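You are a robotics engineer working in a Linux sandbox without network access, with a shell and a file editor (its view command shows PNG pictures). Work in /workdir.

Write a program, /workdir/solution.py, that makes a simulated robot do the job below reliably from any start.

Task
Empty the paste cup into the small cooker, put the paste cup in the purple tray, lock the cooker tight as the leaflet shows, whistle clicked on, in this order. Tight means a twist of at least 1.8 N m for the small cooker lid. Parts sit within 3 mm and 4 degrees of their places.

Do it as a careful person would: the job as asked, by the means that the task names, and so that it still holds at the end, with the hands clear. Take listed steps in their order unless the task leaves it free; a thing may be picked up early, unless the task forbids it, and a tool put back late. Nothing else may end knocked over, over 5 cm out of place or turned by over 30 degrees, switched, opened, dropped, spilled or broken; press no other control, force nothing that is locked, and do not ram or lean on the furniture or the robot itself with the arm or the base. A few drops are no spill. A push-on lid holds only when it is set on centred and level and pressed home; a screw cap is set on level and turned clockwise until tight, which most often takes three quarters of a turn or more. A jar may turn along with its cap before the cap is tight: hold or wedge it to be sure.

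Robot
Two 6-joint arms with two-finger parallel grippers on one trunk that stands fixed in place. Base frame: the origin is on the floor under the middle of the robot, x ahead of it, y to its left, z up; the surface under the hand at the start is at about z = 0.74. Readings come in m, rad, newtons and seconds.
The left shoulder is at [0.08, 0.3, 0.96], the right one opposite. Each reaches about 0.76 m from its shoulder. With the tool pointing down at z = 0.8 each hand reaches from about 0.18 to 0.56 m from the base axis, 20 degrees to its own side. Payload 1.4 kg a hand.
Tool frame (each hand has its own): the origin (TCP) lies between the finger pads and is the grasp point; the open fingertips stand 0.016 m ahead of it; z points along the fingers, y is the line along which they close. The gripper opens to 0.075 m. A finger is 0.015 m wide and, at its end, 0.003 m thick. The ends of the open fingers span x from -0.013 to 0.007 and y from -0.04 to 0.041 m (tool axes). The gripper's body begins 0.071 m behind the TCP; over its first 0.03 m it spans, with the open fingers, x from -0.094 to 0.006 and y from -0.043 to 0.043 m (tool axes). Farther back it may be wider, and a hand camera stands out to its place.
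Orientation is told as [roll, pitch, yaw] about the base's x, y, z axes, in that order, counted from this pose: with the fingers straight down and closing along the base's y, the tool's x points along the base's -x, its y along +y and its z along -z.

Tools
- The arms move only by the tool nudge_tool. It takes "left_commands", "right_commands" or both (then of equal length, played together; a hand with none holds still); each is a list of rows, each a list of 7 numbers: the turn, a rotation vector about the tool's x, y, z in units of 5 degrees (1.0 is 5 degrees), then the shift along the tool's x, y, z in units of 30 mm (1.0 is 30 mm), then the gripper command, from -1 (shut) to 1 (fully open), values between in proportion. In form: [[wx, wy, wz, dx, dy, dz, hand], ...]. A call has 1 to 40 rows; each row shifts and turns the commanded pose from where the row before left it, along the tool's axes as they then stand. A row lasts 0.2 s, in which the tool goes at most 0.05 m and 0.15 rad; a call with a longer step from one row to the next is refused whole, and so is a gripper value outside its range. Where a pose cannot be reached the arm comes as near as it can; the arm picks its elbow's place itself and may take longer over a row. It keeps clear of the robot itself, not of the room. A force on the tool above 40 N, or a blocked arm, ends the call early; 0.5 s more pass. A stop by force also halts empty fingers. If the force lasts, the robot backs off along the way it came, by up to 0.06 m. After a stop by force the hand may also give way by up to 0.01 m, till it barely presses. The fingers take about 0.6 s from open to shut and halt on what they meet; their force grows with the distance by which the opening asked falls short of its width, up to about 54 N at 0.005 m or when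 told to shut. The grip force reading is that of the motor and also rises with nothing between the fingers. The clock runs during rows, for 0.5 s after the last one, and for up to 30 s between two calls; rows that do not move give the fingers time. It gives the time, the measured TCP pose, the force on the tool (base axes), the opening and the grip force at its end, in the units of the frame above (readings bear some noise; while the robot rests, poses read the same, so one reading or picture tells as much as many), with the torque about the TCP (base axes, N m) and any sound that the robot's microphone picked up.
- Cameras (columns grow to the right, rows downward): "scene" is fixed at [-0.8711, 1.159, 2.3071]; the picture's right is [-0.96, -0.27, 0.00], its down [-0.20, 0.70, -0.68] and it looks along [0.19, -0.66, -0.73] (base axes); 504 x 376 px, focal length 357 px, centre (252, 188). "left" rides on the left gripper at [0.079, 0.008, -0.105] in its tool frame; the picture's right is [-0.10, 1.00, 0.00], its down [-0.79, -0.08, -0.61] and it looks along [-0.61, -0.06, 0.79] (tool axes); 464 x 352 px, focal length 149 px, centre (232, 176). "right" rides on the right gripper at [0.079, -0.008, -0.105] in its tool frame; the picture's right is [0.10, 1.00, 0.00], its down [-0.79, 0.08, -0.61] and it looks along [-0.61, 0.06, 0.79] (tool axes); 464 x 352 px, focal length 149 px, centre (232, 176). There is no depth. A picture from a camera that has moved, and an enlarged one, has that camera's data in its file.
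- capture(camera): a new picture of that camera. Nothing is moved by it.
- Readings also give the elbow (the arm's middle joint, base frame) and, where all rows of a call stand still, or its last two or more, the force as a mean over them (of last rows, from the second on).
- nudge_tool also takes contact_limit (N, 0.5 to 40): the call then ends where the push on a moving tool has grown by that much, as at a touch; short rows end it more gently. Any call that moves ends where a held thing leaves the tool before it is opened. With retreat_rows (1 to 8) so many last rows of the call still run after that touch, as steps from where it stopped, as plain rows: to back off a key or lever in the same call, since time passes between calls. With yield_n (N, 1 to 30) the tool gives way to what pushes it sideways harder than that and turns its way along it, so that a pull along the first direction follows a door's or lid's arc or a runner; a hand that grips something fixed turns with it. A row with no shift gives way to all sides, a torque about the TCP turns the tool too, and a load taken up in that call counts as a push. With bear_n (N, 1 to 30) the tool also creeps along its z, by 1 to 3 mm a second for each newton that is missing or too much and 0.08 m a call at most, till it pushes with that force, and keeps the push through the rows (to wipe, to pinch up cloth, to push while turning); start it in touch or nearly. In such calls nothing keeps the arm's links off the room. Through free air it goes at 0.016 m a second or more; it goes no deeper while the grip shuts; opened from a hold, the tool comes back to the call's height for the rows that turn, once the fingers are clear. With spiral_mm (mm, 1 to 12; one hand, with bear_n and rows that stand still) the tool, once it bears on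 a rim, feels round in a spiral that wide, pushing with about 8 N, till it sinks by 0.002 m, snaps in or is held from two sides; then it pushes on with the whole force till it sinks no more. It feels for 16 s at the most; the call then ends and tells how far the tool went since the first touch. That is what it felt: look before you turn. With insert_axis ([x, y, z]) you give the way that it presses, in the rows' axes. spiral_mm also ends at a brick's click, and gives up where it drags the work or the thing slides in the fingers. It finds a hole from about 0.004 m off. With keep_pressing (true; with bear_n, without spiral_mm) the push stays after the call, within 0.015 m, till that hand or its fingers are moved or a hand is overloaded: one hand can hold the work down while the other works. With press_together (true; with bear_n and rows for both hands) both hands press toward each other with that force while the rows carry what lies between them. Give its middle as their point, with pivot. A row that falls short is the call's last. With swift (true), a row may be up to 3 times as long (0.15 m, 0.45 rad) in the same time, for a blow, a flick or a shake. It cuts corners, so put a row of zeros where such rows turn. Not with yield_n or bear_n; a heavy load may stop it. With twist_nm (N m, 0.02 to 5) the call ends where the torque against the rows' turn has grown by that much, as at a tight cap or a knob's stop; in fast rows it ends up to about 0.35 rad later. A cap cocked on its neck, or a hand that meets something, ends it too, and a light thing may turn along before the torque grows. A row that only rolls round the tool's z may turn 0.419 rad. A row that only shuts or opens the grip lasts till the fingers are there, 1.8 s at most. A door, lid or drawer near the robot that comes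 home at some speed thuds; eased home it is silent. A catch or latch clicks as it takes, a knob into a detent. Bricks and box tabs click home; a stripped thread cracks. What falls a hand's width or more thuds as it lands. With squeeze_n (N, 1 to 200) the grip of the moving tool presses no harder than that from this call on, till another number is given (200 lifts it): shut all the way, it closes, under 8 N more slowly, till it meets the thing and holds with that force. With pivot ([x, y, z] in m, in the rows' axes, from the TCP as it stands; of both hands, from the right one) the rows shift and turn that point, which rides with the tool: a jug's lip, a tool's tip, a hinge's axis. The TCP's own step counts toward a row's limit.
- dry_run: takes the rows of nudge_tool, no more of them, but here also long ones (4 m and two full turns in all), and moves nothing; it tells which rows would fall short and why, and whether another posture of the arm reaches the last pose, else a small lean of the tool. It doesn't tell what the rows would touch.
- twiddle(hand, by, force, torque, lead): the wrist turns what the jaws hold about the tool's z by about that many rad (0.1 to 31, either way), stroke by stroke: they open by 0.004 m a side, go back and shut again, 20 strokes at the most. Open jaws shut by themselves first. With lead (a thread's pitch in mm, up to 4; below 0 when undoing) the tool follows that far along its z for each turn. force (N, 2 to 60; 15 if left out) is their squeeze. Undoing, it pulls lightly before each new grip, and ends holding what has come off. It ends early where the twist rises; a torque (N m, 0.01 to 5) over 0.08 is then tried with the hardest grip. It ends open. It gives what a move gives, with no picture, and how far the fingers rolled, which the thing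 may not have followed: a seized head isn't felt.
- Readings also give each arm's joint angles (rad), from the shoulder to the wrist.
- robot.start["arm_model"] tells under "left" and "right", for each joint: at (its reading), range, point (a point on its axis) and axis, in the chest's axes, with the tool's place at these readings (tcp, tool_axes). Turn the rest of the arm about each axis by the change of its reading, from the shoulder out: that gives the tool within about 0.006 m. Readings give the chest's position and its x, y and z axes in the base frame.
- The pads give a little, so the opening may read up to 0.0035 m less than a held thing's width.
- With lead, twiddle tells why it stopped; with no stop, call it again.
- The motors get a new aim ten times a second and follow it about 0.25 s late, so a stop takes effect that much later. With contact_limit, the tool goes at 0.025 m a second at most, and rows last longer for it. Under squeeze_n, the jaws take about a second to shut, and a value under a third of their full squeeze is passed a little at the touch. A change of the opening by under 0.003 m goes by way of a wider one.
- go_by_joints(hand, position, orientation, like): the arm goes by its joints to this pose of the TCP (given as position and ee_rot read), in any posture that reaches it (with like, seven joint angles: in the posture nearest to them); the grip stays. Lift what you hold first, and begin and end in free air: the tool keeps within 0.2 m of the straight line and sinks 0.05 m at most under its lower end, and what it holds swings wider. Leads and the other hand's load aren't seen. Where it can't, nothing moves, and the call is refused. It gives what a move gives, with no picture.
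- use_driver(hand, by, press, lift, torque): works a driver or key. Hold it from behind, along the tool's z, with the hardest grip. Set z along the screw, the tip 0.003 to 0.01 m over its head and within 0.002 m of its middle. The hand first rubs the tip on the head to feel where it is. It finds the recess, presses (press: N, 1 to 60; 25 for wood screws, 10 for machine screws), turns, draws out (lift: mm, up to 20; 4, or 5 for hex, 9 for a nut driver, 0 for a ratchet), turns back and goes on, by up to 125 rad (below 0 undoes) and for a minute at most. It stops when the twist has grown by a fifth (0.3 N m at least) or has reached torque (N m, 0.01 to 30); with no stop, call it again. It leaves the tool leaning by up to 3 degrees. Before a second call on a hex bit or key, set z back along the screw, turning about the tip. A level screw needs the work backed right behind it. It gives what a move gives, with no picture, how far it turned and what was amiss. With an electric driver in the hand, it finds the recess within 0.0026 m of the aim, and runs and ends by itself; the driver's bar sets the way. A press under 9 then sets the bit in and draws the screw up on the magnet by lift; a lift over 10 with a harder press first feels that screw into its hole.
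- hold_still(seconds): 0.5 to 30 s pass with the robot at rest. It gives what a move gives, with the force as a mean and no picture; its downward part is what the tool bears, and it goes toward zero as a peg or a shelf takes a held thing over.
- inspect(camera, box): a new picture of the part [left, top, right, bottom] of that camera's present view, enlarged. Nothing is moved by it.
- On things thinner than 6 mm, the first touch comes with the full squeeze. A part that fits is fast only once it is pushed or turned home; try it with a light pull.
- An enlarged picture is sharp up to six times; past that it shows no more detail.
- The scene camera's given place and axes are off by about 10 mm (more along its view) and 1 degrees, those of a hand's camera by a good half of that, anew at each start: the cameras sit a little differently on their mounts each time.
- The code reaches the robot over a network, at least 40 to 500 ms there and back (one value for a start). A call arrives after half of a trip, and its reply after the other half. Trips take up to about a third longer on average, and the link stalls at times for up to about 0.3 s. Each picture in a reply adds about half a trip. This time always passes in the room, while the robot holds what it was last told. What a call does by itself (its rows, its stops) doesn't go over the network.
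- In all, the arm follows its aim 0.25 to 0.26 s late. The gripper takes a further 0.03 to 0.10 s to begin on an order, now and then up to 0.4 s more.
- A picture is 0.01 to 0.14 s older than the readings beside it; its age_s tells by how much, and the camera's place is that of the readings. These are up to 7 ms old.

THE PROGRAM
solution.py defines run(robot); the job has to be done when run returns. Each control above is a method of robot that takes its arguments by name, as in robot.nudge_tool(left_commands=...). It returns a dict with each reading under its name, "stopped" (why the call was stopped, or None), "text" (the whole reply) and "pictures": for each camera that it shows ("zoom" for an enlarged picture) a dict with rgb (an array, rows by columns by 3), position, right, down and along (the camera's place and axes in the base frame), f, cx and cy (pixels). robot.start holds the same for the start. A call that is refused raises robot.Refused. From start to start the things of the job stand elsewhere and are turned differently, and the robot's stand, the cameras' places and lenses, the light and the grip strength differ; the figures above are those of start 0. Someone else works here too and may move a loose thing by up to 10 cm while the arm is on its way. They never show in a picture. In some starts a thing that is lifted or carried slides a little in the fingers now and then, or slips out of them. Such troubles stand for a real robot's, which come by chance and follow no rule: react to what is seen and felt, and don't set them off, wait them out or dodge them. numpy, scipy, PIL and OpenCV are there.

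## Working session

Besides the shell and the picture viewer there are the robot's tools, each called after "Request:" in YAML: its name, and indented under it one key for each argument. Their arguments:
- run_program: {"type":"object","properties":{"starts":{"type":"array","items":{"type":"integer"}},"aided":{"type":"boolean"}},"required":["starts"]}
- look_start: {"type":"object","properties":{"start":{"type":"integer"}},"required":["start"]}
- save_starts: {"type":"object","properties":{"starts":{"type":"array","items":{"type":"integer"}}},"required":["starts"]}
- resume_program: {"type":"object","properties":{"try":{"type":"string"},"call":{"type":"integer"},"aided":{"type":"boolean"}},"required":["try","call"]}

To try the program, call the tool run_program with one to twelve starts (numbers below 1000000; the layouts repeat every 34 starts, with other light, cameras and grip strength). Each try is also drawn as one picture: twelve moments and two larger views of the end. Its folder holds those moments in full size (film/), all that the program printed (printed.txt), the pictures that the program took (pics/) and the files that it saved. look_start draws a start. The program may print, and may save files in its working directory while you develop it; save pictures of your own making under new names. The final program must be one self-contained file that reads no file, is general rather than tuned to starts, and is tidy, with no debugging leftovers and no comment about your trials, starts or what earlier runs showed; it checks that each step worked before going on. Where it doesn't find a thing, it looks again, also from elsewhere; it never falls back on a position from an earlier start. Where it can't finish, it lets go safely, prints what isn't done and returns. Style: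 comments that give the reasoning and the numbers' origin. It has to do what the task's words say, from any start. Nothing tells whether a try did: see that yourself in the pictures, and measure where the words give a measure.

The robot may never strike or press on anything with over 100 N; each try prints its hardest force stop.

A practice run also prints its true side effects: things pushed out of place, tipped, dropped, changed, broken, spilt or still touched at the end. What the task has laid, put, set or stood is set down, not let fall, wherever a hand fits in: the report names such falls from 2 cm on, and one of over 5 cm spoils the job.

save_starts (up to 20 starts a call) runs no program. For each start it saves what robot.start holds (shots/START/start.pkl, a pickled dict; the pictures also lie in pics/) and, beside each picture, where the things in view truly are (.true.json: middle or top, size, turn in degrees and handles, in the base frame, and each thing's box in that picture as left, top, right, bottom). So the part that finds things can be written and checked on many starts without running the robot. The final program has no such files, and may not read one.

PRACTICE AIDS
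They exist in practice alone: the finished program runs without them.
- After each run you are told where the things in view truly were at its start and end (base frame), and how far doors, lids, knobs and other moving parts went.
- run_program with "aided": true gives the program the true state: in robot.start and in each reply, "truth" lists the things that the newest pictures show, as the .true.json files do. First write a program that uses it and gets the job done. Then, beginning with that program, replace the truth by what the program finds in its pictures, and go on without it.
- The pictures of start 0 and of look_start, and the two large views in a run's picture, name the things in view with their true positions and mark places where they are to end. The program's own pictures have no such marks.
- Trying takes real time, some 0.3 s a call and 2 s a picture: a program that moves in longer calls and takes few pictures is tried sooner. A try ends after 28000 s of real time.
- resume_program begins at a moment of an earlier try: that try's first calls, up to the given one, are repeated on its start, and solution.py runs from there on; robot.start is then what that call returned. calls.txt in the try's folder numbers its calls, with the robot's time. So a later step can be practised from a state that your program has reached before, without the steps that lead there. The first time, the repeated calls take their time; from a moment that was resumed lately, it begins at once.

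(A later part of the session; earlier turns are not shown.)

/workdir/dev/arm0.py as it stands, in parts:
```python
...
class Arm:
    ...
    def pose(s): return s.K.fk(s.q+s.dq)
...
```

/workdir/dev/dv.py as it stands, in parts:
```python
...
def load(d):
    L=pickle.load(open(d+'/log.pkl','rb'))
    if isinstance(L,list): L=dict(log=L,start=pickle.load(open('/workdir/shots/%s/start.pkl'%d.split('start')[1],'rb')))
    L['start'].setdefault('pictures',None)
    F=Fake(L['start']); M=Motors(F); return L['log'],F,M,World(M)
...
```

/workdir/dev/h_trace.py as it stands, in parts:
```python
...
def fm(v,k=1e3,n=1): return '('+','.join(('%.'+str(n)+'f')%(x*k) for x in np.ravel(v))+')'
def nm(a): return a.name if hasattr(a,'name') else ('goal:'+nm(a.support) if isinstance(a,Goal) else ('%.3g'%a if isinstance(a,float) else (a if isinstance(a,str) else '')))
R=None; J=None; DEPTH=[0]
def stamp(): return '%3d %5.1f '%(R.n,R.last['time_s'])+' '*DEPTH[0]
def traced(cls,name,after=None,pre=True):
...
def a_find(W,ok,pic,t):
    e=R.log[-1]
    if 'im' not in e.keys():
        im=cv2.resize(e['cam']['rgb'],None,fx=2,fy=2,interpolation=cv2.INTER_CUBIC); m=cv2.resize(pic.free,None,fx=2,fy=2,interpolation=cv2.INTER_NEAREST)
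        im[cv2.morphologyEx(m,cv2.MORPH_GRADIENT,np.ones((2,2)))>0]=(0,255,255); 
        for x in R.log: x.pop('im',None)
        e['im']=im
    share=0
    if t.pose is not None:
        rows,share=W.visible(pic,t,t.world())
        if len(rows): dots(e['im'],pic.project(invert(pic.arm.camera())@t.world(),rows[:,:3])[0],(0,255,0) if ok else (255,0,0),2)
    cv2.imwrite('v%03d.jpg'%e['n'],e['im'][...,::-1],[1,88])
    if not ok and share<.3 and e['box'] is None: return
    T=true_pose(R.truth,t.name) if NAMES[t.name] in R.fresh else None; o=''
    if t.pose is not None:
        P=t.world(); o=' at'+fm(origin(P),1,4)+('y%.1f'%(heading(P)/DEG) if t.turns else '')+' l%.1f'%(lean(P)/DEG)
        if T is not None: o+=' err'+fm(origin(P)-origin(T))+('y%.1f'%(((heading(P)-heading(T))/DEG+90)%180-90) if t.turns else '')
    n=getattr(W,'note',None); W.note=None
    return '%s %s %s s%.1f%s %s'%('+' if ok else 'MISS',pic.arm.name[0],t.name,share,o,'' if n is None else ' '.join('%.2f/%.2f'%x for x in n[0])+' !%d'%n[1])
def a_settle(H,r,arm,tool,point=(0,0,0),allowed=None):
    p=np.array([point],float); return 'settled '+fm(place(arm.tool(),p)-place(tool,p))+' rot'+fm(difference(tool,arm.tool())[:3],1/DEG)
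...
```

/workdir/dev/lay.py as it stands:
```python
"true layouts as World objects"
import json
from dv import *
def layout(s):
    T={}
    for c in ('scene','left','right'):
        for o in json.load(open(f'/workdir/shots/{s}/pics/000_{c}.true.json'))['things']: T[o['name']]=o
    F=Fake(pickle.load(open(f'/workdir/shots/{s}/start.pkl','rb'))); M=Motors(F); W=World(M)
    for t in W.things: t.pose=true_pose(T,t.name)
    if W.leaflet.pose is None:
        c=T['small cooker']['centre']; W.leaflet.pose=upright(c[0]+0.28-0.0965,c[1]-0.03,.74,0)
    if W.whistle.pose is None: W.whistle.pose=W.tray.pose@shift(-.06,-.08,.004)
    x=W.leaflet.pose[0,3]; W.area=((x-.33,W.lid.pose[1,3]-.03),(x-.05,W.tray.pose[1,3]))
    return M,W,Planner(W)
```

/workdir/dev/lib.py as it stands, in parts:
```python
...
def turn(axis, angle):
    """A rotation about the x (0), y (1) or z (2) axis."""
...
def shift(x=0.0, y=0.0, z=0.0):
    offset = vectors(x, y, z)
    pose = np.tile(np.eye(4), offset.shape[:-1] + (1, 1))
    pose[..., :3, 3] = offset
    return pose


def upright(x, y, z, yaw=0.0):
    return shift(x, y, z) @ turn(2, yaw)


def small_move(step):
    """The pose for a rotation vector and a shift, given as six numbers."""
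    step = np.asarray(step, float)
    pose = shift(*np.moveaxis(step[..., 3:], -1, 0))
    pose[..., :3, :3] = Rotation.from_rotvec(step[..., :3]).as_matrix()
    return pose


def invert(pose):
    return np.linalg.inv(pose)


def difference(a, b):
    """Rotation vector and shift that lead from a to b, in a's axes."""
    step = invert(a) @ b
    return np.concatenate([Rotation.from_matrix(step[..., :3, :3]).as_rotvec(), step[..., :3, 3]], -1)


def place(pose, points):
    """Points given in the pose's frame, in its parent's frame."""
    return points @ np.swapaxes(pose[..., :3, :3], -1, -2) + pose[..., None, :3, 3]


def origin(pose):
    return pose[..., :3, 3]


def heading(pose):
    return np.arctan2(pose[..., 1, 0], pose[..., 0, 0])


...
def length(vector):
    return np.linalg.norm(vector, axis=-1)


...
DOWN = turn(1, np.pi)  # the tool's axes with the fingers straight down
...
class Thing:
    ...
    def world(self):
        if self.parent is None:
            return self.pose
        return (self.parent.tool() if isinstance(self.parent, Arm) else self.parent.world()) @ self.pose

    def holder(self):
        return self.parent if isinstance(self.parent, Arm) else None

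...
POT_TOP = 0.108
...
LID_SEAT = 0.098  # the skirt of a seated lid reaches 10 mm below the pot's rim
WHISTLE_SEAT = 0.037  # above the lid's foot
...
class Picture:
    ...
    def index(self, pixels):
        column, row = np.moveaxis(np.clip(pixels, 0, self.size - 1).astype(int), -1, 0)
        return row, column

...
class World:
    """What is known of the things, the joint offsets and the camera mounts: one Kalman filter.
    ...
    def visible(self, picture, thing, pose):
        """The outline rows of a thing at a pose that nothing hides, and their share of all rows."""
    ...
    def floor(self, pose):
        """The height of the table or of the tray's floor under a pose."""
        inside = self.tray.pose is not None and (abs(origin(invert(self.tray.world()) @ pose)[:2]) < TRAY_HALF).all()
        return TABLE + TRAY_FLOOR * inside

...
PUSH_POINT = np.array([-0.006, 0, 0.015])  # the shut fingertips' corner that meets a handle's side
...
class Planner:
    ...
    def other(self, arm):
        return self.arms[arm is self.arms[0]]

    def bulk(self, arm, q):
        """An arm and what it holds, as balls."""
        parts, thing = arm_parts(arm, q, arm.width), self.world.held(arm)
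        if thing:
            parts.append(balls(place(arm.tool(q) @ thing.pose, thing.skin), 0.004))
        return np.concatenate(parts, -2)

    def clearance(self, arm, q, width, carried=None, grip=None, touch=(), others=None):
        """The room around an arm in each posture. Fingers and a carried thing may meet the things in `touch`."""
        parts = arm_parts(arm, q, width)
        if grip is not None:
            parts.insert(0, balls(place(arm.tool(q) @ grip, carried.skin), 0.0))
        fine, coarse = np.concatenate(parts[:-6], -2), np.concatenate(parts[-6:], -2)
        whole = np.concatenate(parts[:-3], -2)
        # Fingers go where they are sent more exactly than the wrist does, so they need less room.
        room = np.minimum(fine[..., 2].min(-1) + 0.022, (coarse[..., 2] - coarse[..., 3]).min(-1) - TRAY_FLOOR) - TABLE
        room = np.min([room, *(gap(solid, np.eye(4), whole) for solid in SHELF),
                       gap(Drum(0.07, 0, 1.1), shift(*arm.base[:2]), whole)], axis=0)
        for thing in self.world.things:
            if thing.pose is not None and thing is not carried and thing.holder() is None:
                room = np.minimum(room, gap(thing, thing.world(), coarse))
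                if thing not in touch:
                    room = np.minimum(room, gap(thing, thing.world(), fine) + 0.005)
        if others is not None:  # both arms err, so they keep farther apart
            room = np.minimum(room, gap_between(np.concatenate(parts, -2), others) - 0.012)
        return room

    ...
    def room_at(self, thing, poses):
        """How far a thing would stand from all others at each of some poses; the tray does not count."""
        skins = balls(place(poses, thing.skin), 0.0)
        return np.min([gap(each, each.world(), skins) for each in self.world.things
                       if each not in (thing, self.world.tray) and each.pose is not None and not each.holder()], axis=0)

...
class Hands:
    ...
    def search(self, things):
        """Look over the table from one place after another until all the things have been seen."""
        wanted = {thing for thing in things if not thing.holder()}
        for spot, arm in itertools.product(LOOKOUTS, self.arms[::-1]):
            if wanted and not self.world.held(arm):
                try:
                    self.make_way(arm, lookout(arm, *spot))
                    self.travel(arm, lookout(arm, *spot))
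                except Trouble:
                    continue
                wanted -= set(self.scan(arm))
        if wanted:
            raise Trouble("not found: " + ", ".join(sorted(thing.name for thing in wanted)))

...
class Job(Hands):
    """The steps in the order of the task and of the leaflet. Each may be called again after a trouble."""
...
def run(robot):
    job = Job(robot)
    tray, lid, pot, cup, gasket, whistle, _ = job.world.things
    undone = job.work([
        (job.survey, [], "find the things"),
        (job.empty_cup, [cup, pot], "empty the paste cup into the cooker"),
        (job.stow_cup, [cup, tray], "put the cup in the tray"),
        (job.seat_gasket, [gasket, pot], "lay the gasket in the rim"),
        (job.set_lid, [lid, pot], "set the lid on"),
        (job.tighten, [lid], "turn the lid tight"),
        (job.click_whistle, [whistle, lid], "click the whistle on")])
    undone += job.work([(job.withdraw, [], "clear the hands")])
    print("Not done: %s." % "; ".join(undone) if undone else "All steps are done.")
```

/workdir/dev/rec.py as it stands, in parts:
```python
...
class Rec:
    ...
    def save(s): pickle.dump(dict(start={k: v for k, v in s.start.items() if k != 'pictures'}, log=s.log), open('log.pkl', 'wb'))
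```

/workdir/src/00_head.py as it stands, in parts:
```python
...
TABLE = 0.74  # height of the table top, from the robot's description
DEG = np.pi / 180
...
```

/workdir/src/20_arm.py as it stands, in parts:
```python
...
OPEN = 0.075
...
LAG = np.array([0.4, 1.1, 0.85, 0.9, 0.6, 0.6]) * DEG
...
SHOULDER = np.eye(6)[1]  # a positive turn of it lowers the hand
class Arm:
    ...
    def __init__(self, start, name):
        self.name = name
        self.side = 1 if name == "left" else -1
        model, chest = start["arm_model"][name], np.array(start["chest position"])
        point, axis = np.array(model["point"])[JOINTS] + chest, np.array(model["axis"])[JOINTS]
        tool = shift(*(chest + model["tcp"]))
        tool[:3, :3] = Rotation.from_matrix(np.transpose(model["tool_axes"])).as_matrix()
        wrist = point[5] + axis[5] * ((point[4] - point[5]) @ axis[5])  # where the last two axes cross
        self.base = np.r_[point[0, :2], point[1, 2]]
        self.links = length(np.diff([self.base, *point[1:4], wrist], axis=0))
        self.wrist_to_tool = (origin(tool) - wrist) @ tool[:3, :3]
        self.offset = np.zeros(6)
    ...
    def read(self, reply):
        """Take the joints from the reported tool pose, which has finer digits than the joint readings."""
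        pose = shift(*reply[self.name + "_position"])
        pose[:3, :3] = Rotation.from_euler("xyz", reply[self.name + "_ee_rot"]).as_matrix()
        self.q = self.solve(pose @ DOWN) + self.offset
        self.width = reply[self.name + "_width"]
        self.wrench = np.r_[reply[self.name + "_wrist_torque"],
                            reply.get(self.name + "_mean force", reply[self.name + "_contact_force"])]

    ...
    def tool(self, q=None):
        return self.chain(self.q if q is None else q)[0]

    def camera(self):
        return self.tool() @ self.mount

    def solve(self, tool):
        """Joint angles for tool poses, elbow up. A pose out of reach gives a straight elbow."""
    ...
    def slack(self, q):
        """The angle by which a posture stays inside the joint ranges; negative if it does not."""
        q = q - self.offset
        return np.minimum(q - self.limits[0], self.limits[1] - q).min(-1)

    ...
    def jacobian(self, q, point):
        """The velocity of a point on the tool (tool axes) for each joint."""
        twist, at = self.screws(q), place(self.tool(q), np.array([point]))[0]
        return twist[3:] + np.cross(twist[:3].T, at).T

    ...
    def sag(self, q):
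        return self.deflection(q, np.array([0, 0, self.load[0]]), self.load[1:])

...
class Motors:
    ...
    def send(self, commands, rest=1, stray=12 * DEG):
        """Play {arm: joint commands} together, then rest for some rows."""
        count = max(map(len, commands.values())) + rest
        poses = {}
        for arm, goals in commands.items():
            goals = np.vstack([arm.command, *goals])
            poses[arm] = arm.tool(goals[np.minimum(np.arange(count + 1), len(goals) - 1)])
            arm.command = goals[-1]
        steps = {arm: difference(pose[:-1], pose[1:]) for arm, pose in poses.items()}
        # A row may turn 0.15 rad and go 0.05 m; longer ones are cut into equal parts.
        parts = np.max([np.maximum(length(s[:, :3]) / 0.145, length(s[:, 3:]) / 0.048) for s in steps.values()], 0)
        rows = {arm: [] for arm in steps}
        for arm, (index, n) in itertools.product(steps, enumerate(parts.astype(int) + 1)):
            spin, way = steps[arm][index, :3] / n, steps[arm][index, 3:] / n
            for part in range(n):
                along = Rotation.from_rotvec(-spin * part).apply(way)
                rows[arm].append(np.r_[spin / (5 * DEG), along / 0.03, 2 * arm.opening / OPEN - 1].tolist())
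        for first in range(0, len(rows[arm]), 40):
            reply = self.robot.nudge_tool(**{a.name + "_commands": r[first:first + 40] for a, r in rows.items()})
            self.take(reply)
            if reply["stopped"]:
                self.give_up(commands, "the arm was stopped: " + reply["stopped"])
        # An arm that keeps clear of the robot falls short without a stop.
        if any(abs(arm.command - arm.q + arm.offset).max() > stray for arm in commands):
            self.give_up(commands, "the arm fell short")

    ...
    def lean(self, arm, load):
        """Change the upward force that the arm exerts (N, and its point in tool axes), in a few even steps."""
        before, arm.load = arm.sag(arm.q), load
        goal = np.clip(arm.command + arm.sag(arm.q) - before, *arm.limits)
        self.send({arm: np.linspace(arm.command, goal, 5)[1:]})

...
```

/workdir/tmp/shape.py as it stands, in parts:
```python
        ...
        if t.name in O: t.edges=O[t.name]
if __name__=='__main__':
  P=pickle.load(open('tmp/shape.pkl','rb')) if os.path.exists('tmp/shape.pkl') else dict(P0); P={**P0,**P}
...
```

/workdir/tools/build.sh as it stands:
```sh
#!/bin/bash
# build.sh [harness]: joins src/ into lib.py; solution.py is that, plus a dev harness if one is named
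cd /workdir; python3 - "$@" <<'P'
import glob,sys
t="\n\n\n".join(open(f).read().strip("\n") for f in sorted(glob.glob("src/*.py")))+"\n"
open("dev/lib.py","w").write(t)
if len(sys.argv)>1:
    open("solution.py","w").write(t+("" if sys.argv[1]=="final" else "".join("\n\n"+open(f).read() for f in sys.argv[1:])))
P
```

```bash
sub('[0, 0, 0, 0], OPEN, 0.0535)','[0, 0, 0, 0], OPEN, 0.0535, (2, 3, 4))')
sub('0.03, 0.0065)','0.03, 0.0068, (5, 2, 1.2))')
sub('0.07, 0.0386, yaws','0.07, 0.0386, (3, 2, 2), yaws')
sub('0.055, 0.0268)','0.055, 0.0268, (1.2, 2.5, 2.5))')
sub('@ goal.world()[:, None, None] @ tools','@ goal.frame() @ goal.poses[:, None, None] @ tools')
sub('''        parts = arm_parts(arm, q, arm.width)
        for thing in self.world.things:
            if thing.parent is arm:
                parts.append(balls(place(arm.tool(q) @ thing.pose, thing.skin), 0.004))
''','''        parts, thing = arm_parts(arm, q, arm.width), self.world.held(arm)
        if thing:
            parts.append(balls(place(arm.tool(q) @ thing.pose, thing.skin), 0.004))
''')
sub('''        carried = next((thing for thing in self.world.things if thing.parent is arm), None)
''','''        carried = self.world.held(arm)
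''')
between('    def stopover(self, thing, goal):','        merit = np.full(len(spots)','''    def free_places(self, thing):
        """Places on the table with room for a thing, the nearer the better."""
        world, count = self.world, 300 if thing.turns else 40
        x, y, yaw = world.random.uniform([*world.area[0], 0], [*world.area[1], 2 * np.pi], (10 * count, 3)).T
        spots = upright(x, y, TABLE, yaw)
        # A place is beside the tray, or for a small thing well inside it.
        outside = (abs(place(invert(world.tray.world()) @ spots, thing.skin)[..., :2]) - TRAY_HALF).max(-1)
        inside = (outside.max(1) < -0.03) & (thing is world.whistle)
        spots[inside, 2, 3] += TRAY_FLOOR
        spots = spots[(inside | (outside.min(1) > 0.015)) & (self.room_at(thing, spots) > 0.02)][:count]
        return Goal(None, spots, -length(origin(spots) - origin(thing.world())))

    def stopover(self, thing, goal):
        """Free places to set a thing down for a new grasp, from which some hold leads on to the goal."""
        places = self.free_places(thing)
''')
between('        merit = np.full(len(spots)','    def tray_places','''        merit = np.full(len(places.poses), -np.inf)
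        for arm in self.arms:
            onward = self.access(arm, thing, goal)[0].max(0, initial=-np.inf) + self.holds[thing].merit
            good = np.isfinite(onward)
            if good.any():
                here = self.access(arm, thing, places, self.holds[thing].tools[good])[0]
                merit = np.maximum(merit, (here + onward[good]).max(1))
        return Goal(None, places.poses[np.isfinite(merit)], merit[np.isfinite(merit)])

''')
sub('def viewpoint(self, arm, points, distance, slant, others):','def viewpoint(self, arm, points, distance, slant, others=None):')
sub('for *centre, radius in others[others[:, 3] > 0.005]:','for *centre, radius in () if others is None else others[others[:, 3] > 0.005]:')
sub('height = 0.108 + 0.015 -','height = POT_TOP + 0.015 -')
E
tools/build.sh; cat dev/dv.py | head -40
```

```text
"offline helpers"
import sys,pickle,time; sys.path[:0]=['/workdir/dev','/workdir/tools']
from lib import *
import lib
from mont import mont
np.set_printoptions(precision=4,suppress=True,linewidth=200)
NAMES={'tray':'purple tray','lid':'small cooker lid','pot':'small cooker','cup':'paste cup','gasket':'gasket','whistle':'red-topped whistle','leaflet':'leaflet'}
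def true_pose(truth,name):
    o=truth.get(NAMES[name])
    if o is None: return None
    a=o['yaw']*DEG; off={'pot':0.054,'lid':0.0625}.get(name,0); x,y=o['centre'][0]-off*np.cos(a),o['centre'][1]-off*np.sin(a)
    if name=='leaflet': return upright(x-0.0965,y,.74,0)
    return upright(x,y,o['foot_top_z'][0],a if name in('pot','lid','tray') else 0)
class Fake:
    def __init__(s,start): s.start=start; s.e=None
    def capture(s,**k): return {'pictures':{'x':s.e['cam']}}
    inspect=capture
def load(d):
    L=pickle.load(open(d+'/log.pkl','rb'))
    if isinstance(L,list): L=dict(log=L,start=pickle.load(open('/workdir/shots/%s/start.pkl'%d.split('start')[1],'rb')))
    L['start'].setdefault('pictures',None)
    F=Fake(L['start']); M=Motors(F); return L['log'],F,M,World(M)
def at(F,M,e): F.e=e; M.take({**e['r'],'text':''})
def dots(im,px,col,s,r=1.0):
    for u,v in px:
        if abs(u)<3000 and abs(v)<3000: cv2.circle(im,(int(round((u*s-.5)*16)),int(round((v*s-.5)*16))),int(r*16),col,-1,cv2.LINE_AA,4)
def overlay(W,pic,rgb,things,s=2,mask=True):
    im=cv2.resize(rgb,None,fx=s,fy=s,interpolation=cv2.INTER_CUBIC)
    if mask:
        m=cv2.resize(pic.free,None,fx=s,fy=s,interpolation=cv2.INTER_NEAREST); im[cv2.morphologyEx(m,cv2.MORPH_GRADIENT,np.ones((2,2)))>0]=(0,255,255)
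    for t in things:
        if t.pose is None or not t.edges: continue
        rows,_=W.visible(pic,t,t.world())
        if len(rows): dots(im,pic.project(invert(pic.arm.camera())@t.world(),rows[:,:3])[0],(0,255,0),s)
    return im
def err(t,truth):
    T=true_pose(truth,t.name)
    if t.pose is None or T is None: return '-'
    P=t.world(); d=(origin(P)-origin(T))*1e3; a=wrap(heading(P)-heading(T))/DEG
    if t.name=='tray': a=(a+90)%180-90
```

```bash
cd /workdir && cat > dev/mock.py <<'E'
"kinematic mock: python3 dev/mock.py [-v] [-d] starts"
import sys; sys.path[:0]=['/workdir/dev']
from lay import *
import traceback, io, contextlib
BLANK=np.zeros((352,464,3),np.uint8)
class Mock:
    class Refused(Exception): pass
    def __init__(s,n,disturb):
        s.M,s.W,s.P=layout(n%34); s.start=s.M.robot.start; s.t=0; s.n=0; s.pics=0; s.rng=np.random.default_rng(n); s.cpu=time.process_time(); s.notes=[]; s.T={t.name:t for t in s.W.things}
        for a in s.M.arms: a.cmd=a.tool(); a.frozen=False
        s.victim=s.T[s.rng.choice(['cup','pot','gasket','lid','whistle'])] if disturb else None; s.snapped=False; s.poured=False; s.worst={}
    def support(s,t):
        W=s.W; p=t.world(); rel=lambda b: length((origin(p)-origin(b.world()))[:2])
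        if t is W.gasket and rel(W.pot)<0.02: return W.pot,TABLE+POT_TOP
        if t is W.lid and rel(W.pot)<0.02: return W.pot,TABLE+LID_SEAT+0.009*(rel(W.pot)>0.0045)
        if t is W.whistle and rel(W.lid)<0.01: return W.lid,origin(W.lid.world())[2]+WHISTLE_SEAT+0.013*(rel(W.lid)>0.004)
        return None,W.floor(p)
    def disturb(s,a):
        v=s.victim
        if v is None or v.parent is not None or s.t<12 or length(origin(a.tool())-origin(v.world()))>0.2: return
        for _ in range(200):
            d=s.rng.uniform(-.1,.1,2); p=shift(*d)@v.pose@turn(2,s.rng.uniform(-.3,.3))
            if .04<length(d)<.1 and s.P.room_at(v,p[None])[0]>0.01 and s.W.floor(p)==s.W.floor(v.pose) and p[0,3]<s.W.area[1][0]+0.02:
                v.pose=p; s.notes.append('moved %s t%.0f'%(v.name,s.t)); break
        s.victim=None
    def nudge_tool(s,**kw):
        W=s.W; text=''; rows={a:kw[a.name+'_commands'] for a in s.M.arms if a.name+'_commands' in kw}; n=len(next(iter(rows.values()))); assert 1<=n<=40
        for i in range(n):
            for a,r in rows.items():
                r=np.array(r[i]); assert length(r[:3])*5*DEG<=.15 and length(r[3:6])*.03<=.05 and abs(r[6])<=1
                a.cmd=a.cmd@small_move(np.r_[r[:3]*5*DEG,r[3:6]*.03]); c=a.solve(a.cmd); held=W.held(a)
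                if a.slack(c)<-.01*DEG: s.notes.append('limit %s call %d'%(a.name,s.n+1))
                a.load=np.r_[held.weight,place(held.pose,held.centre)[0]] if held else np.zeros(4)
                lead=c-a.sag(a.q)-a.q; q=np.where(abs(lead)>LAG*1.2,c-a.sag(a.q)-np.sign(lead)*LAG*s.rng.uniform(.8,1.2,6),a.q); old=a.q; a.q=q; a.frozen=False
                if held:
                    sup,z=s.support(held); d=z-origin(held.world())[2]
                    if d>0 or getattr(a,'down',False) and d>-0.004 and (lead[1]>0):
                        if getattr(a,'down',False) and abs(c-a.lastc)[0]<1e-3: a.q=old
                        d=z-origin(held.world())[2]; a.q=a.q+SHOULDER*d/a.jacobian(a.q,origin(held.pose))[2,1]; a.down=True
                        if held is W.whistle and sup and z<origin(W.lid.world())[2]+.04 and not s.snapped: s.snapped=True; text+='heard: snap'
                    else: a.down=False
                    if held is W.cup and lean(held.world())>100*DEG: s.poured=True
                a.lastc=c
                if a.width<.001 and W.lid.parent is W.pot:
                    tip=place(invert(W.pot.world())@a.tool(),PUSH_POINT[None])[0]
                    if tip[2]<.095 and tip[1]>-.014 and tip[0]>.1 or .1<tip[2]<.13 and tip[1]<.014 and tip[0]>.1: a.q=old; a.frozen=True
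                    if .1<tip[2]<.13: W.lid.pose=upright(0,0,LID_SEAT,min(heading(W.lid.pose),max(0,np.arctan2(tip[1]-.014,tip[0]))))
                o=(r[6]+1)/2*OPEN
                if held and o>s.P.holds[held].width+.003:
                    sup,z=s.support(held); p=held.world(); off=origin(p)[2]-z
                    if off>.003: s.notes.append('%s fell %.0f'%(held.name,off*1e3))
                    p=upright(*origin(p)[:2],z-.003*(held is W.gasket and sup is W.pot),heading(p)); held.parent=sup; held.pose=p if sup is None else invert(sup.world())@p
                    if sup: s.notes.append('%s%.1f'%(held.name[0],length(held.pose[:2,3])*1e3)+('/%.1f'%(heading(held.pose)/DEG) if held.turns else ''))
                    else: s.notes.append(held.name[0].upper())
                    held=None; a.down=False
                if not held and o==0 and a.width>.002:
                    for t,h in s.P.holds.items():
                        if length(origin(t.world()@h.tools)-origin(a.tool())).min()<.011 and not t.holder(): t.pose=invert(a.tool())@t.world(); t.parent=a; held=t
                a.width=s.P.holds[held].width if held else o
                s.disturb(a)
                if i%2==0:
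                    oth=s.P.other(a); tch=[t for t in W.things if t.name not in('tray','leaflet')]
                    near=[t for t in tch if length(origin(t.world())-origin(a.tool()))<t.size+.03]
                    room=s.P.clearance(a,a.q,a.width,held,None,touch=near,others=s.P.bulk(oth,oth.q))
                    if room<0: s.worst[s.n+1]=min(room,s.worst.get(s.n+1,0))
        s.t+=.2*n+.8; s.n+=1; r={'stopped':None,'text':text,'time_s':s.time()}
        for a in s.M.arms:
            T=a.tool(); k=a.name+'_'
            r.update({k+'position':origin(T),k+'ee_rot':Rotation.from_matrix((T@DOWN)[:3,:3]).as_euler('xyz'),k+'width':a.width,k+'wrist_torque':[0,0,2.5*a.frozen],k+'contact_force':[0,0,0]})
        return r
    def time(s): return s.t+time.process_time()-s.cpu
    def capture(s,camera,box=None):
        s.n+=1; s.pics+=1; s.t+=.8; L=s.start['pictures'][camera]; k=1 if box is None else 464/(box[2]-box[0]); b=box or [0,0]
        return {'text':'','pictures':{camera:dict(rgb=BLANK,f=L['f']*k,cx=(L['cx']-b[0])*k,cy=(L['cy']-b[1])*k)}}
    inspect=capture
def adopt(W,pic,t):
    T=MOCK.T[t.name]; p=T.world()@shift(*MOCK.rng.normal(size=3)*[.0003,.0003,0])
    if not t.turns and t.pose is not None: p=p@turn(2,heading(invert(p)@t.world()))
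    if t.pose is None: t.parent=None
    t.pose=np.eye(4); t.pose=invert(t.world())@p; return True
def track(W,pic,t,slack):
    T=MOCK.T[t.name].world(); rows,share=W.visible(pic,t,t.world())
    return share>.2 and len(rows)>=14 and length(origin(T)-origin(t.world()))<.004+3*slack[3] and adopt(W,pic,t)
def detect(W,pic,t):
    T=MOCK.T[t.name].world(); eye=origin(pic.arm.camera())
    if not t.edges: return adopt(W,pic,t)
    rows,share=W.visible(pic,t,T)
    return length(origin(T)-eye)<1.6*(eye[2]-TABLE) and share>.55 and (not t.turns or (rows[:,0]>.095).sum()>14) and adopt(W,pic,t)
World.track=track; World.detect=detect; World.calibrate=lambda W,a:True
V='-v' in sys.argv
if V:
    G=dict(vars(lib)); src=open('/workdir/dev/h_trace.py').read().split('#CUT')[0]
    class RR: truth={}; fresh=[]; n=property(lambda s:MOCK.n); last=property(lambda s:{'time_s':MOCK.time()})
    G.update(say=print); exec(src,G); G['R']=RR(); G['PICS']=False
if __name__=='__main__':
  for n in [int(a) for a in sys.argv[1:] if a[0]!='-'] or range(34):
    MOCK=Mock(n,'-d' in sys.argv); out=io.StringIO()
    try:
        with contextlib.redirect_stdout(sys.stdout if V else out): lib.run(MOCK)
    except Exception: print(traceback.format_exc()[-900:])
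    print(n,'t%.0f c%d p%d'%(MOCK.time(),MOCK.n,MOCK.pics),' '.join(dict.fromkeys(MOCK.notes)),{k:round(v*1e3) for k,v in MOCK.worst.items()} or '','|',out.getvalue().replace('\n',' ').replace('Trouble: ','').replace('All steps are done.','OK')[:420],flush=True)
E
python3 - <<'E'
p='/workdir/dev/h_trace.py'; s=open(p).read()
s=s.replace('''    e=R.log[-1]
    if 'im' not in e.keys():''','''    if not PICS: return ('+' if ok else 'MISS')+' %s %s'%(pic.arm.name[0],t.name)+('' if t.pose is None else ' s%.2f'%W.visible(pic,t,t.world())[1]) if not ok and t.pose is not None and W.visible(pic,t,t.world())[1]>.1 else None
    e=R.log[-1]
    if 'im' not in e.keys():''').replace('DEPTH=[0]\n','DEPTH=[0]; PICS=True\n')
i=s.index('def a_settle'); 
s=s[:i]+'''def a_settle(H,r,arm,point,goal,allowed): return 'settled '+fm(allowed@(place(arm.tool(),point[None])[0]-goal),1)
def a_straight(H,r,arm,tool,*a,**k): return 'straight %s to%s miss%s rot%s'%(arm.name[0],fm(origin(tool),1,3),fm(origin(arm.tool())-origin(tool)),fm(difference(tool,arm.tool())[:3],1/DEG))
def a_travel(H,r,arm,q,*a,**k): return 'travel %s %s t%d miss%s'%(arm.name[0],fm(origin(arm.tool(q)),1,3),np.arccos(-arm.tool(q)[2,2])/DEG,fm(arm.q-q,1/DEG))
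def rel(arm):
    W=J.world; t=W.held(arm)
    if t is None: return ''
    b=W.lid if t is W.whistle else W.pot; P=t.world(); d=origin(P)-origin(b.world())
    return ' %s rel%s l%.1f'%(t.name,fm(d),lean(P)/DEG)+(' y%.1f'%(heading(invert(b.world())@P)/DEG) if t.turns else '') if length(d[:2])<.03 else ' z%.4f'%P[2,3]
traced(World,'find',a_find,False); traced(Hands,'settle',a_settle,False); traced(Hands,'straight',a_straight,False); traced(Hands,'travel',a_travel,False)
traced(Motors,'adjust',lambda M,r,arm,c:'adjust'+fm(c,1/DEG,2)+rel(arm),False)
traced(Motors,'jaws',lambda M,r,arm,o:'jaws %s %.0f -> %.1f'%(arm.name[0],o*1e3,arm.width*1e3)+rel(arm),False)
traced(Motors,'lean',lambda M,r,arm,l:'lean %.1f%s F%s %s'%(l[0],rel(arm),fm(arm.wrench[3:],1),M.heard),False)
traced(Motors,'sink',lambda M,r,arm,p,d:'sink %.1f%s F%s lead%s %s'%(d*1e3,rel(arm),fm(arm.wrench[3:],1),fm(arm.lead(),1/DEG),M.heard),False)
def a_send(M,r,commands,rest=1,stray=0):
    if stray>.3:
        P=J.world.pot.world(); return 'push '+' '.join('%s tip%s tw%.2f F%s'%(a.name[0],fm(place(invert(P)@a.tool(),PUSH_POINT[None]),1e3,0),a.wrench[2]+np.cross(origin(a.tool())-origin(P),a.wrench[3:])[2],fm(a.wrench[3:],1,0)) for a in M.arms)
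traced(Motors,'send',a_send,False)
def a_seated(H,r,t,s,h,play):
    P=invert(s.world())@t.world(); return 'SEATED %s %s %s up %.1f tilt %.1f yaw %.1f'%(r,t.name,fm(origin(P)[:2]),(P[2,3]-h)*1e3,lean(P)/DEG,heading(P)/DEG)
traced(Job,'seated',a_seated,False)
for n in 'search look_at pick prepare lower release set_down recover'.split(): traced(Hands,n)
for n in 'survey empty_cup stow_cup seat_gasket set_lid tighten click_whistle'.split(): traced(Job,n)
_init=Job.__init__
def _job(self,robot):
    global J; J=self; _init(self,robot)
Job.__init__=_job
#CUT
# state is saved at each step's start; RESUME = (run dir, call) goes on from there
RESUME=None
ARM=('q','offset','mount','command','lag','bias','load','opening','width','travel','lifted','wrench')
def dump(step):
    W=J.world; pickle.dump(dict(step=step,start=R.start0,arms=[{k:getattr(a,k) for k in ARM} for a in J.arms],cov=W.cov,area=W.area,truth=R.truth,
        things=[(t.pose,getattr(t.parent,'name',None),t.hidden,t.weight,t.spots) for t in W.things]),open('state%03d.pkl'%R.n,'wb'))
_work=Job.work
def work(self,steps):
    global RESUME
    if RESUME:
        S=RESUME; RESUME=None; W=self.world; W.cov,W.area=S['cov'],S['area']; by={x.name:x for x in (*W.things,*self.arms)}
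        for a,d in zip(self.arms,S['arms']): a.__dict__.update(d)
        for t,(t.pose,p,t.hidden,t.weight,t.spots) in zip(W.things,S['things']): t.parent=by.get(p)
        steps=steps[[s[0].__name__ for s in steps].index(S['step']):]
    return _work(self,steps)
Job.work=work
def saving(name):
    f=getattr(Job,name)
    def g(self): dump(name); return f(self)
    g.__name__=name; setattr(Job,name,g)
for n in 'survey empty_cup stow_cup seat_gasket set_lid tighten click_whistle'.split(): saving(n)
_run=run
def run(robot):
    global R,RESUME; R=Rec(robot); t0=_time.time(); R.start0=robot.start
    if RESUME:
        R.n=RESUME[1]; RESUME=pickle.load(open('/workdir/runs/%s/state%03d.pkl'%RESUME,'rb')); R.start=R.start0=RESUME['start']; R.truth=RESUME['truth']; R.last=R.start
    try: _run(R)
    except BaseException: say(traceback.format_exc()); raise
    finally:
        for x in R.log: x.pop('im',None)
        R.save(); say('real %.0f s, %d calls, %d pictures'%(_time.time()-t0,R.n,len(R.log)),{k:round(v) for k,v in R.t.items()},'cpu %.0f'%_time.process_time())
'''
open(p,'w').write(s)
E
export OMP_NUM_THREADS=1 OPENBLAS_NUM_THREADS=1; time python3 dev/mock.py -v 0 2>&1 | cut -c1-150 | head -150
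```

```text
  0   0.0 survey
  1   2.8  search 
  1   2.8   travel r (0.330,-0.300,1.080) t19 miss(0.0,0.2,-0.2,-0.1,0.1,-0.1)
  2   3.7   travel l (0.330,0.300,1.080) t20 miss(0.1,0.1,0.1,-0.2,-0.1,0.1)
  3   4.6   MISS l lid s0.26
  3   4.6 empty_cup
  3   6.1  pick right cup 
  4   9.8   travel r (0.437,-0.315,0.897) t55 miss(-0.0,-0.1,-0.0,-0.1,0.0,-0.0)
  5  10.7   MISS r tray s0.25
  6  13.7   straight r to(0.437,-0.315,0.842) miss(0.4,-0.5,1.1) rot(0.0,-0.2,-0.0)
  8  17.4   straight r to(0.437,-0.315,0.787) miss(-0.2,-0.7,-0.5) rot(0.2,0.2,0.1)
  8  17.4   settled (-0.1,-0.2,-0.1)
  9  19.1   jaws r 0 -> 53.5
 10  22.4   straight r to(0.436,-0.316,0.846) miss(-0.9,0.1,-0.9) rot(-0.0,0.1,0.0)
 12  28.3  travel l (0.489,0.036,1.028) t45 miss(-0.1,0.0,-0.0,-0.1,0.1,-0.1)
 13  29.2  MISS l lid s0.30
 14  36.1  travel r (0.548,-0.147,0.909) t54 miss(0.1,0.2,-0.1,0.0,-0.1,0.0)
 23  75.0 stow_cup
 23  75.1  set_down cup 
 23  75.1   prepare cup 
 25  80.8    travel l (0.397,0.173,0.921) t25 miss(-0.0,-0.1,-0.2,0.2,-0.0,0.1)
 26  81.7   lower cup goal:tray  left
 27  88.4    travel r (0.381,0.061,0.840) t54 miss(0.1,-0.0,0.0,0.4,-0.0,-0.1)
 28  89.3    MISS l cup s0.14
 30  92.6    straight r to(0.384,0.063,0.802) miss(-0.2,-1.6,-3.1) rot(0.2,0.5,0.0)
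 31  94.7    sink 13.0 z0.7440 F(0.0,0.0,0.0) lead(0.0,1.6,0.0,0.0,-0.0,-0.0) 
 32  96.5   lean -0.3 z0.7440 F(0.0,0.0,0.0) 
 32  96.5   release cup 
 33  98.2    jaws r 75 -> 75.0 z0.7440
 34 100.9    straight r to(0.381,0.059,0.870) miss(1.0,1.2,1.3) rot(-0.0,-0.4,0.0)
 34 100.9  look_at cup
 35 106.3   travel r (0.300,-0.480,1.080) t20 miss(-0.1,0.1,0.1,0.1,0.0,-0.1)
 36 109.7   travel l (0.380,0.027,0.923) t4 miss(-0.0,0.2,0.0,0.1,-0.0,-0.1)
 38 111.4 seat_gasket
 38 111.6  pick right gasket 
 39 116.5   travel l (0.300,0.480,1.080) t20 miss(-0.0,0.1,-0.1,0.1,-0.1,-0.1)
 40 121.9   travel r (0.581,0.047,0.860) t38 miss(-0.0,-0.2,-0.1,-0.4,-0.0,-0.0)
 42 125.7   straight r to(0.581,0.046,0.790) miss(0.8,1.1,1.9) rot(0.0,-0.3,0.0)
 44 128.4   straight r to(0.580,0.047,0.770) miss(-1.5,-0.9,-2.8) rot(0.1,0.4,0.0)
 45 129.7    adjust(0.00,0.00,0.00,-1.25,-0.11,0.00)
 45 129.7   settled (0.6,0.2,-0.2)
 46 131.3   jaws r 0 -> 6.8
 47 134.2   straight r to(0.583,0.049,0.830) miss(-0.2,-0.1,1.4) rot(-0.0,-0.0,0.0)
 47 134.2  prepare gasket 
 49 139.9   travel l (0.337,0.002,0.992) t55 miss(-0.0,-0.2,0.2,0.0,-0.0,0.0)
 50 140.7   MISS l tray s0.23
 50 140.8  lower gasket goal:pot  left
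 51 145.6   travel r (0.554,-0.260,0.914) t38 miss(0.0,-0.1,-0.1,-0.1,0.1,-0.1)
 54 149.8   straight r to(0.557,-0.260,0.876) miss(-0.1,-0.2,0.3) rot(0.0,-0.0,0.0)
 54 149.8   settled (-0.2,-0.2,0.0)
 57 153.8   sink 16.3 gasket rel(-0.8,-0.5,108.0) l0.0 F(0.0,0.0,0.0) lead(0.0,1.6,0.0,0.0,0.0,-0.0) 
 57 153.8  SEATED True gasket (0.5,0.9) up -2.0 tilt 0.0 yaw 180.0
 57 153.8  release gasket pot
 58 155.5   jaws r 30 -> 30.0 gasket rel(-0.8,-0.5,108.0) l0.0
 59 158.2   straight r to(0.554,-0.260,0.944) miss(-0.5,-0.0,0.2) rot(0.0,0.1,-0.0)
 61 159.9  MISS r pot s0.21
 61 159.9  SEATED True gasket (0.1,-0.1) up -0.0 tilt 0.0 yaw 180.0
 61 159.9 set_lid
 61 161.1  TROUBLE no grasp leads on with the lid
Trouble: no grasp leads on with the lid.
 61 161.1 recover 
 61 161.1  search 
 62 164.0   travel r (0.330,-0.300,1.080) t19 miss(-0.0,-0.2,-0.1,-0.2,0.1,0.1)
 63 165.0 set_lid
 63 166.1  TROUBLE no grasp leads on with the lid
Trouble: no grasp leads on with the lid.
 63 166.1 recover 
 63 166.1  search 
 63 166.1   travel r (0.330,-0.300,1.080) t19 miss(-0.0,-0.2,-0.1,-0.2,0.1,0.1)
 64 167.0 set_lid
 64 168.1  TROUBLE no grasp leads on with the lid
Trouble: no grasp leads on with the lid.
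 64 168.1 recover 
 64 168.2  search 
 64 168.2   travel r (0.330,-0.300,1.080) t19 miss(-0.0,-0.2,-0.1,-0.2,0.1,0.1)
 65 169.1 set_lid
 65 170.2  TROUBLE no grasp leads on with the lid
Trouble: no grasp leads on with the lid.
 65 170.2 recover 
 65 170.2  search 
 65 170.2   travel r (0.330,-0.300,1.080) t19 miss(-0.0,-0.2,-0.1,-0.2,0.1,0.1)
 66 171.1 set_lid
 66 172.2  TROUBLE no grasp leads on with the lid
Trouble: no grasp leads on with the lid.
 66 172.2 recover 
 66 172.2  search 
 66 172.2   travel r (0.330,-0.300,1.080) t19 miss(-0.0,-0.2,-0.1,-0.2,0.1,0.1)
 67 173.1 set_lid
 67 174.2  TROUBLE no grasp leads on with the lid
Trouble: no grasp leads on with the lid.
 68 178.6 travel l (0.300,0.480,1.080) t20 miss(0.1,0.1,0.2,-0.1,0.1,0.1)
 69 181.1 travel r (0.300,-0.480,1.080) t20 miss(-0.0,-0.1,0.2,0.0,0.1,0.0)
Not done: set the lid on; turn the lid tight; click the whistle on.
0 t181 c69 p29 C g0.4  | 
real	0m23.805s
user	0m21.622s
sys	0m1.834s
```

```bash
cd /workdir && cat > tools/ed.py <<'E'
s=path=None
def edit(p):
    global s,path
    import glob
    path=glob.glob('/workdir/src/%s*'%p)[0] if '/' not in p else p; s=open(path).read()
def sub(a,b,n=1):
    global s
    assert s.count(a)==n,(s.count(a),a); s=s.replace(a,b); open(path,'w').write(s)
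def between(a,b,new):
    global s
    assert s.count(a)==1,(s.count(a),a)
    i=s.index(a); j=s.index(b,i) if b else len(s); s=s[:i]+new+s[j:]; open(path,'w').write(s)
E
PYTHONPATH=tools python3 - <<'E'
from ed import *
edit('50')
sub("if thing not in touch:","if thing not in touch and (thing.parent or thing) not in touch:")
E
tools/build.sh; cat > tools/mock.sh <<'E'
#!/bin/bash
# mock.sh [-d]: all layouts on two cores
cd /workdir; export OMP_NUM_THREADS=1 OPENBLAS_NUM_THREADS=1
python3 dev/mock.py $1 $(seq ${2:-0} 2 $((${2:-0}+33))) > tmp/mockA.txt 2>&1 & python3 dev/mock.py $1 $(seq $((${2:-0}+1)) 2 $((${2:-0}+33))) > tmp/mockB.txt 2>&1; wait; sort -n tmp/mockA.txt tmp/mockB.txt > tmp/mock.txt
E
chmod +x tools/mock.sh; export OMP_NUM_THREADS=1 OPENBLAS_NUM_THREADS=1; time python3 dev/mock.py -v 0 2>&1 | cut -c1-150 | awk '$1>=61 || $1==0' | tail -n +3 | head -120
```

```text
 61 160.2  SEATED True gasket (0.1,-0.1) up -0.0 tilt 0.0 yaw 180.0
 61 160.2 set_lid
 61 160.3  pick right lid 
 62 163.6   travel r (0.433,-0.552,0.881) t19 miss(0.1,0.1,-0.0,-0.1,0.0,0.1)
 63 164.6   MISS r whistle s0.11
 64 167.2   straight r to(0.434,-0.551,0.820) miss(0.5,-0.1,-0.4) rot(0.0,-0.0,0.0)
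 66 170.6   straight r to(0.433,-0.551,0.771) miss(0.4,-0.1,0.8) rot(0.0,-0.0,0.0)
 66 170.6   settled (0.1,-0.1,0.4)
 67 172.2   jaws r 0 -> 38.6
 68 175.1   straight r to(0.433,-0.554,0.833) miss(-0.1,0.1,-0.4) rot(0.1,-0.0,-0.0)
 68 175.1  prepare lid 
 70 180.9   travel l (0.484,-0.030,0.999) t45 miss(-0.0,0.2,-0.0,0.1,-0.1,0.0)
 71 181.8  SEATED True gasket (0.5,-0.2) up -0.0 tilt 0.0 yaw 180.0
 71 181.8  lower lid goal:pot  left
 72 187.3   travel r (0.452,-0.196,0.920) t20 miss(-0.1,-0.1,0.1,-0.0,-0.1,-0.1)
 74 190.5   straight r to(0.454,-0.195,0.887) miss(1.1,0.6,1.8) rot(-0.1,-0.4,0.1)
 74 190.5   settled (0.9,0.7,0.4)
 76 194.1   sink 26.6 lid rel(-0.9,0.1,98.0) l0.8 y36.5 F(0.0,0.0,0.0) lead(-0.0,1.6,0.0,0.0,-0.0,0.0) 
 77 195.9  lean -1.0 lid rel(1.1,0.7,107.0) l0.3 y36.5 F(0.0,0.0,0.0) 
 78 196.8  SEATED False lid (-0.7,-2.3) up 9.0 tilt 0.3 yaw 36.5
 78 196.8  TROUBLE the lid has not dropped into its seat
Trouble: the lid has not dropped into its seat.
 78 196.8 recover 
 79 199.5  straight r to(0.453,-0.195,0.938) miss(-0.3,-0.1,-2.0) rot(0.0,0.3,-0.0)
 80 205.2  travel r (0.433,-0.552,0.881) t19 miss(0.0,-0.1,0.1,0.2,0.1,-0.1)
 80 205.2  search 
 81 209.4   travel l (0.330,0.300,1.080) t20 miss(0.0,0.0,-0.0,-0.0,-0.0,0.1)
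 82 210.3 set_lid
 82 210.3  prepare lid 
 84 216.4   travel l (0.484,-0.030,0.999) t45 miss(-0.0,-0.1,-0.1,-0.3,0.1,0.0)
 85 217.4  SEATED True gasket (1.2,-0.0) up -0.0 tilt 0.0 yaw 180.0
 85 217.4  lower lid goal:pot  left
 86 223.2   travel r (0.452,-0.196,0.920) t20 miss(-0.0,0.3,-0.1,-0.1,-0.1,0.0)
 88 226.4   straight r to(0.454,-0.196,0.887) miss(1.2,-0.1,1.0) rot(0.0,-0.3,0.0)
 89 227.6    adjust(0.00,0.00,0.00,0.23,0.14,0.00) lid rel(3.4,0.3,119.2) l1.6 y36.4
 89 227.6   settled (0.8,-0.5,0.2)
 91 231.2   sink 25.2 lid rel(-1.5,-0.8,98.0) l0.9 y36.4 F(0.0,0.0,0.0) lead(0.0,1.6,0.0,0.0,-0.0,0.0) 
 92 233.0  lean -1.0 lid rel(0.6,-0.3,107.0) l0.1 y36.4 F(0.0,0.0,0.0) 
 93 233.9  SEATED False lid (-0.5,0.3) up 9.0 tilt 0.1 yaw 36.4
 93 233.9  TROUBLE the lid has not dropped into its seat
Trouble: the lid has not dropped into its seat.
 93 233.9 recover 
 94 236.7  straight r to(0.453,-0.197,0.939) miss(-1.3,-0.4,-1.4) rot(0.1,0.4,-0.0)
 95 241.8  travel r (0.433,-0.552,0.881) t19 miss(0.0,-0.2,-0.0,-0.1,0.2,-0.1)
 95 241.8  search 
 96 246.0   travel l (0.330,0.300,1.080) t20 miss(0.0,-0.1,0.2,-0.1,0.1,0.0)
 97 246.9 set_lid
 97 247.0  prepare lid 
 99 253.3   travel l (0.484,-0.030,0.999) t45 miss(0.1,-0.1,0.1,-0.0,0.1,0.1)
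100 254.3  SEATED True gasket (0.0,0.0) up -0.0 tilt 0.0 yaw 180.0
100 254.3  lower lid goal:pot  left
101 259.4   travel r (0.453,-0.197,0.920) t20 miss(0.1,0.0,0.2,0.1,0.0,0.2)
103 262.6   straight r to(0.453,-0.196,0.887) miss(-0.2,-0.0,-0.2) rot(-0.0,0.2,-0.0)
103 262.6   settled (-0.2,0.0,-0.1)
105 265.9   sink 23.5 lid rel(-2.7,-0.9,98.0) l1.0 y36.5 F(0.0,0.0,0.0) lead(-0.0,1.6,0.0,0.0,-0.0,0.0) 
106 267.8  lean -1.0 lid rel(-0.6,-0.3,107.0) l0.0 y36.5 F(0.0,0.0,0.0) 
107 268.7  SEATED False lid (0.4,0.3) up 9.0 tilt 0.0 yaw 36.5
107 268.7  TROUBLE the lid has not dropped into its seat
Trouble: the lid has not dropped into its seat.
107 268.7 recover 
108 271.4  straight r to(0.451,-0.196,0.939) miss(1.5,0.4,0.1) rot(-0.0,-0.2,0.0)
109 276.8  travel r (0.433,-0.552,0.881) t19 miss(0.0,0.1,0.2,-0.1,-0.1,-0.0)
109 276.8  search 
110 281.1   travel l (0.330,0.300,1.080) t20 miss(0.0,0.1,-0.2,-0.1,-0.0,-0.1)
111 282.0 set_lid
111 282.0  prepare lid 
113 288.4   travel l (0.484,-0.030,0.999) t45 miss(0.0,0.1,-0.2,0.2,-0.1,-0.0)
114 289.3  SEATED True gasket (0.4,0.4) up -0.0 tilt 0.0 yaw 180.0
114 289.3  lower lid goal:pot  left
115 294.9   travel r (0.452,-0.196,0.920) t20 miss(-0.0,0.1,0.2,0.1,0.0,0.1)
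117 298.1   straight r to(0.454,-0.196,0.887) miss(-0.3,-0.4,0.3) rot(-0.0,0.1,0.1)
117 298.1   settled (-0.5,-0.7,0.0)
119 301.7   sink 24.3 lid rel(-2.0,-1.3,98.0) l1.0 y36.4 F(0.0,0.0,0.0) lead(0.0,1.6,0.0,0.0,-0.0,0.0) 
120 303.5  lean -1.0 lid rel(0.1,-0.8,107.0) l0.1 y36.4 F(0.0,0.0,0.0) 
121 304.4  SEATED False lid (-0.7,-0.0) up 9.0 tilt 0.1 yaw 36.4
121 304.4  TROUBLE the lid has not dropped into its seat
Trouble: the lid has not dropped into its seat.
121 304.4 recover 
122 307.1  straight r to(0.452,-0.197,0.939) miss(0.1,0.0,0.1) rot(-0.0,-0.1,0.0)
123 312.7  travel r (0.433,-0.552,0.881) t19 miss(0.0,-0.1,-0.2,0.1,0.0,0.0)
123 312.7  search 
124 316.9   travel l (0.330,0.300,1.080) t20 miss(0.1,0.2,0.1,-0.0,0.1,0.1)
125 317.9   MISS l lid s0.20
125 317.9 set_lid
125 317.9  prepare lid 
127 324.2   travel l (0.484,-0.030,0.999) t45 miss(0.0,0.1,0.2,-0.2,0.1,-0.1)
128 325.1  SEATED True gasket (0.5,-0.1) up -0.0 tilt 0.0 yaw 180.0
128 325.1  lower lid goal:pot  left
129 330.5   travel r (0.452,-0.197,0.920) t20 miss(-0.0,-0.3,0.0,-0.1,0.0,0.0)
131 333.6   straight r to(0.453,-0.195,0.887) miss(1.5,0.4,1.9) rot(0.1,-0.4,-0.2)
132 334.8    adjust(0.00,0.00,0.00,0.28,-0.00,0.00) lid rel(2.8,1.0,119.9) l1.5 y36.7
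132 334.9   settled (-0.2,0.2,0.3)
134 338.4   sink 25.9 lid rel(-2.5,-0.1,98.0) l1.1 y36.7 F(0.0,0.0,0.0) lead(0.0,1.6,0.0,0.0,-0.0,0.0) 
135 340.3  lean -1.0 lid rel(-20.0,-4.9,74.1) l5.7 y36.6 F(0.0,0.0,0.0) 
136 341.2  SEATED False lid (15.0,14.6) up -23.9 tilt 5.7 yaw 36.6
136 341.2  TROUBLE the lid has not dropped into its seat
Trouble: the lid has not dropped into its seat.
136 341.2 recover 
137 343.9  straight r to(0.435,-0.200,0.916) miss(-0.2,-0.1,-1.2) rot(0.0,0.2,-0.0)
138 349.3  travel r (0.433,-0.552,0.881) t19 miss(-0.1,-0.0,-0.1,-0.1,0.1,-0.0)
138 349.3  search 
139 353.5   travel l (0.330,0.300,1.080) t20 miss(-0.0,-0.2,0.1,0.1,0.1,0.0)
140 354.4 set_lid
140 354.4  prepare lid 
142 361.0   travel l (0.484,-0.030,0.999) t45 miss(-0.0,-0.3,0.1,0.2,-0.0,0.0)
143 361.9  SEATED True gasket (0.3,0.6) up -0.0 tilt 0.0 yaw 180.0
143 361.9  lower lid goal:pot  left
144 367.3   travel r (0.452,-0.196,0.920) t20 miss(0.1,-0.1,0.1,-0.0,-0.1,0.1)
146 370.4   straight r to(0.454,-0.196,0.887) miss(-1.2,-1.2,-1.4) rot(0.2,0.3,0.1)
147 371.7    adjust(0.00,0.00,0.00,-0.28,0.28,0.00) lid rel(2.1,1.2,116.6) l1.4 y36.5
147 371.7   settled (-0.1,0.8,-0.2)
149 375.0   sink 22.6 lid rel(-1.7,0.4,98.0) l0.9 y36.5 F(0.0,0.0,0.0) lead(-0.0,1.6,0.0,0.0,-0.0,0.0) 
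150 376.9  lean -1.0 lid rel(0.4,0.9,107.0) l0.4 y36.5 F(0.0,0.0,0.0) 
151 377.8  SEATED False lid (-0.7,-0.5) up 9.0 tilt 0.4 yaw 36.5
151 377.8  TROUBLE the lid has not dropped into its seat
Trouble: the lid has not dropped into its seat.
151 377.8 set_down lid 
151 377.8  prepare lid 
153 384.3   travel l (0.294,-0.145,0.960) t55 miss(-0.0,0.2,0.0,0.0,-0.1,-0.1)
154 385.2   MISS l pot s0.27
real	0m49.350s
user	0m44.576s
sys	0m4.754s
```

```bash
cd /workdir && PYTHONPATH=tools python3 - <<'E'
from ed import *
edit('/workdir/dev/mock.py')
between("                    sup,z=s.support(held); d=z-origin(held.world())[2]\n","                    if held is W.cup and lean","""                    down=getattr(a,'down',None)
                    if down and origin(held.world())[2]<down[0]+.001:
                        ang=heading(a.cmd@invert(down[2])); b=shift(*origin(a.tool(down[1])@held.pose))
                        a.q=a.solve(b@turn(2,ang*(abs(ang)>3*DEG))@invert(b)@a.tool(down[1]))
                    else:
                        sup,z=s.support(held); a.down=None
                        if z>origin(held.world())[2] and origin(a.tool()-a.tool(old))[2]<0:
                            a.q=a.q+SHOULDER*(z-origin(held.world())[2])/a.jacobian(a.q,origin(held.pose))[2,1]; a.down=(z,a.q,a.cmd)
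                            if held is W.whistle and sup and z<origin(W.lid.world())[2]+.04 and not s.snapped: s.snapped=True; text+='heard: snap'
""")
E
time tools/mock.sh; cut -c1-330 tmp/mock.txt
```

```text
Still running in the background as job /tmp/bash_jobs.1000/bc1107df0fc0 (pid 4845).
```

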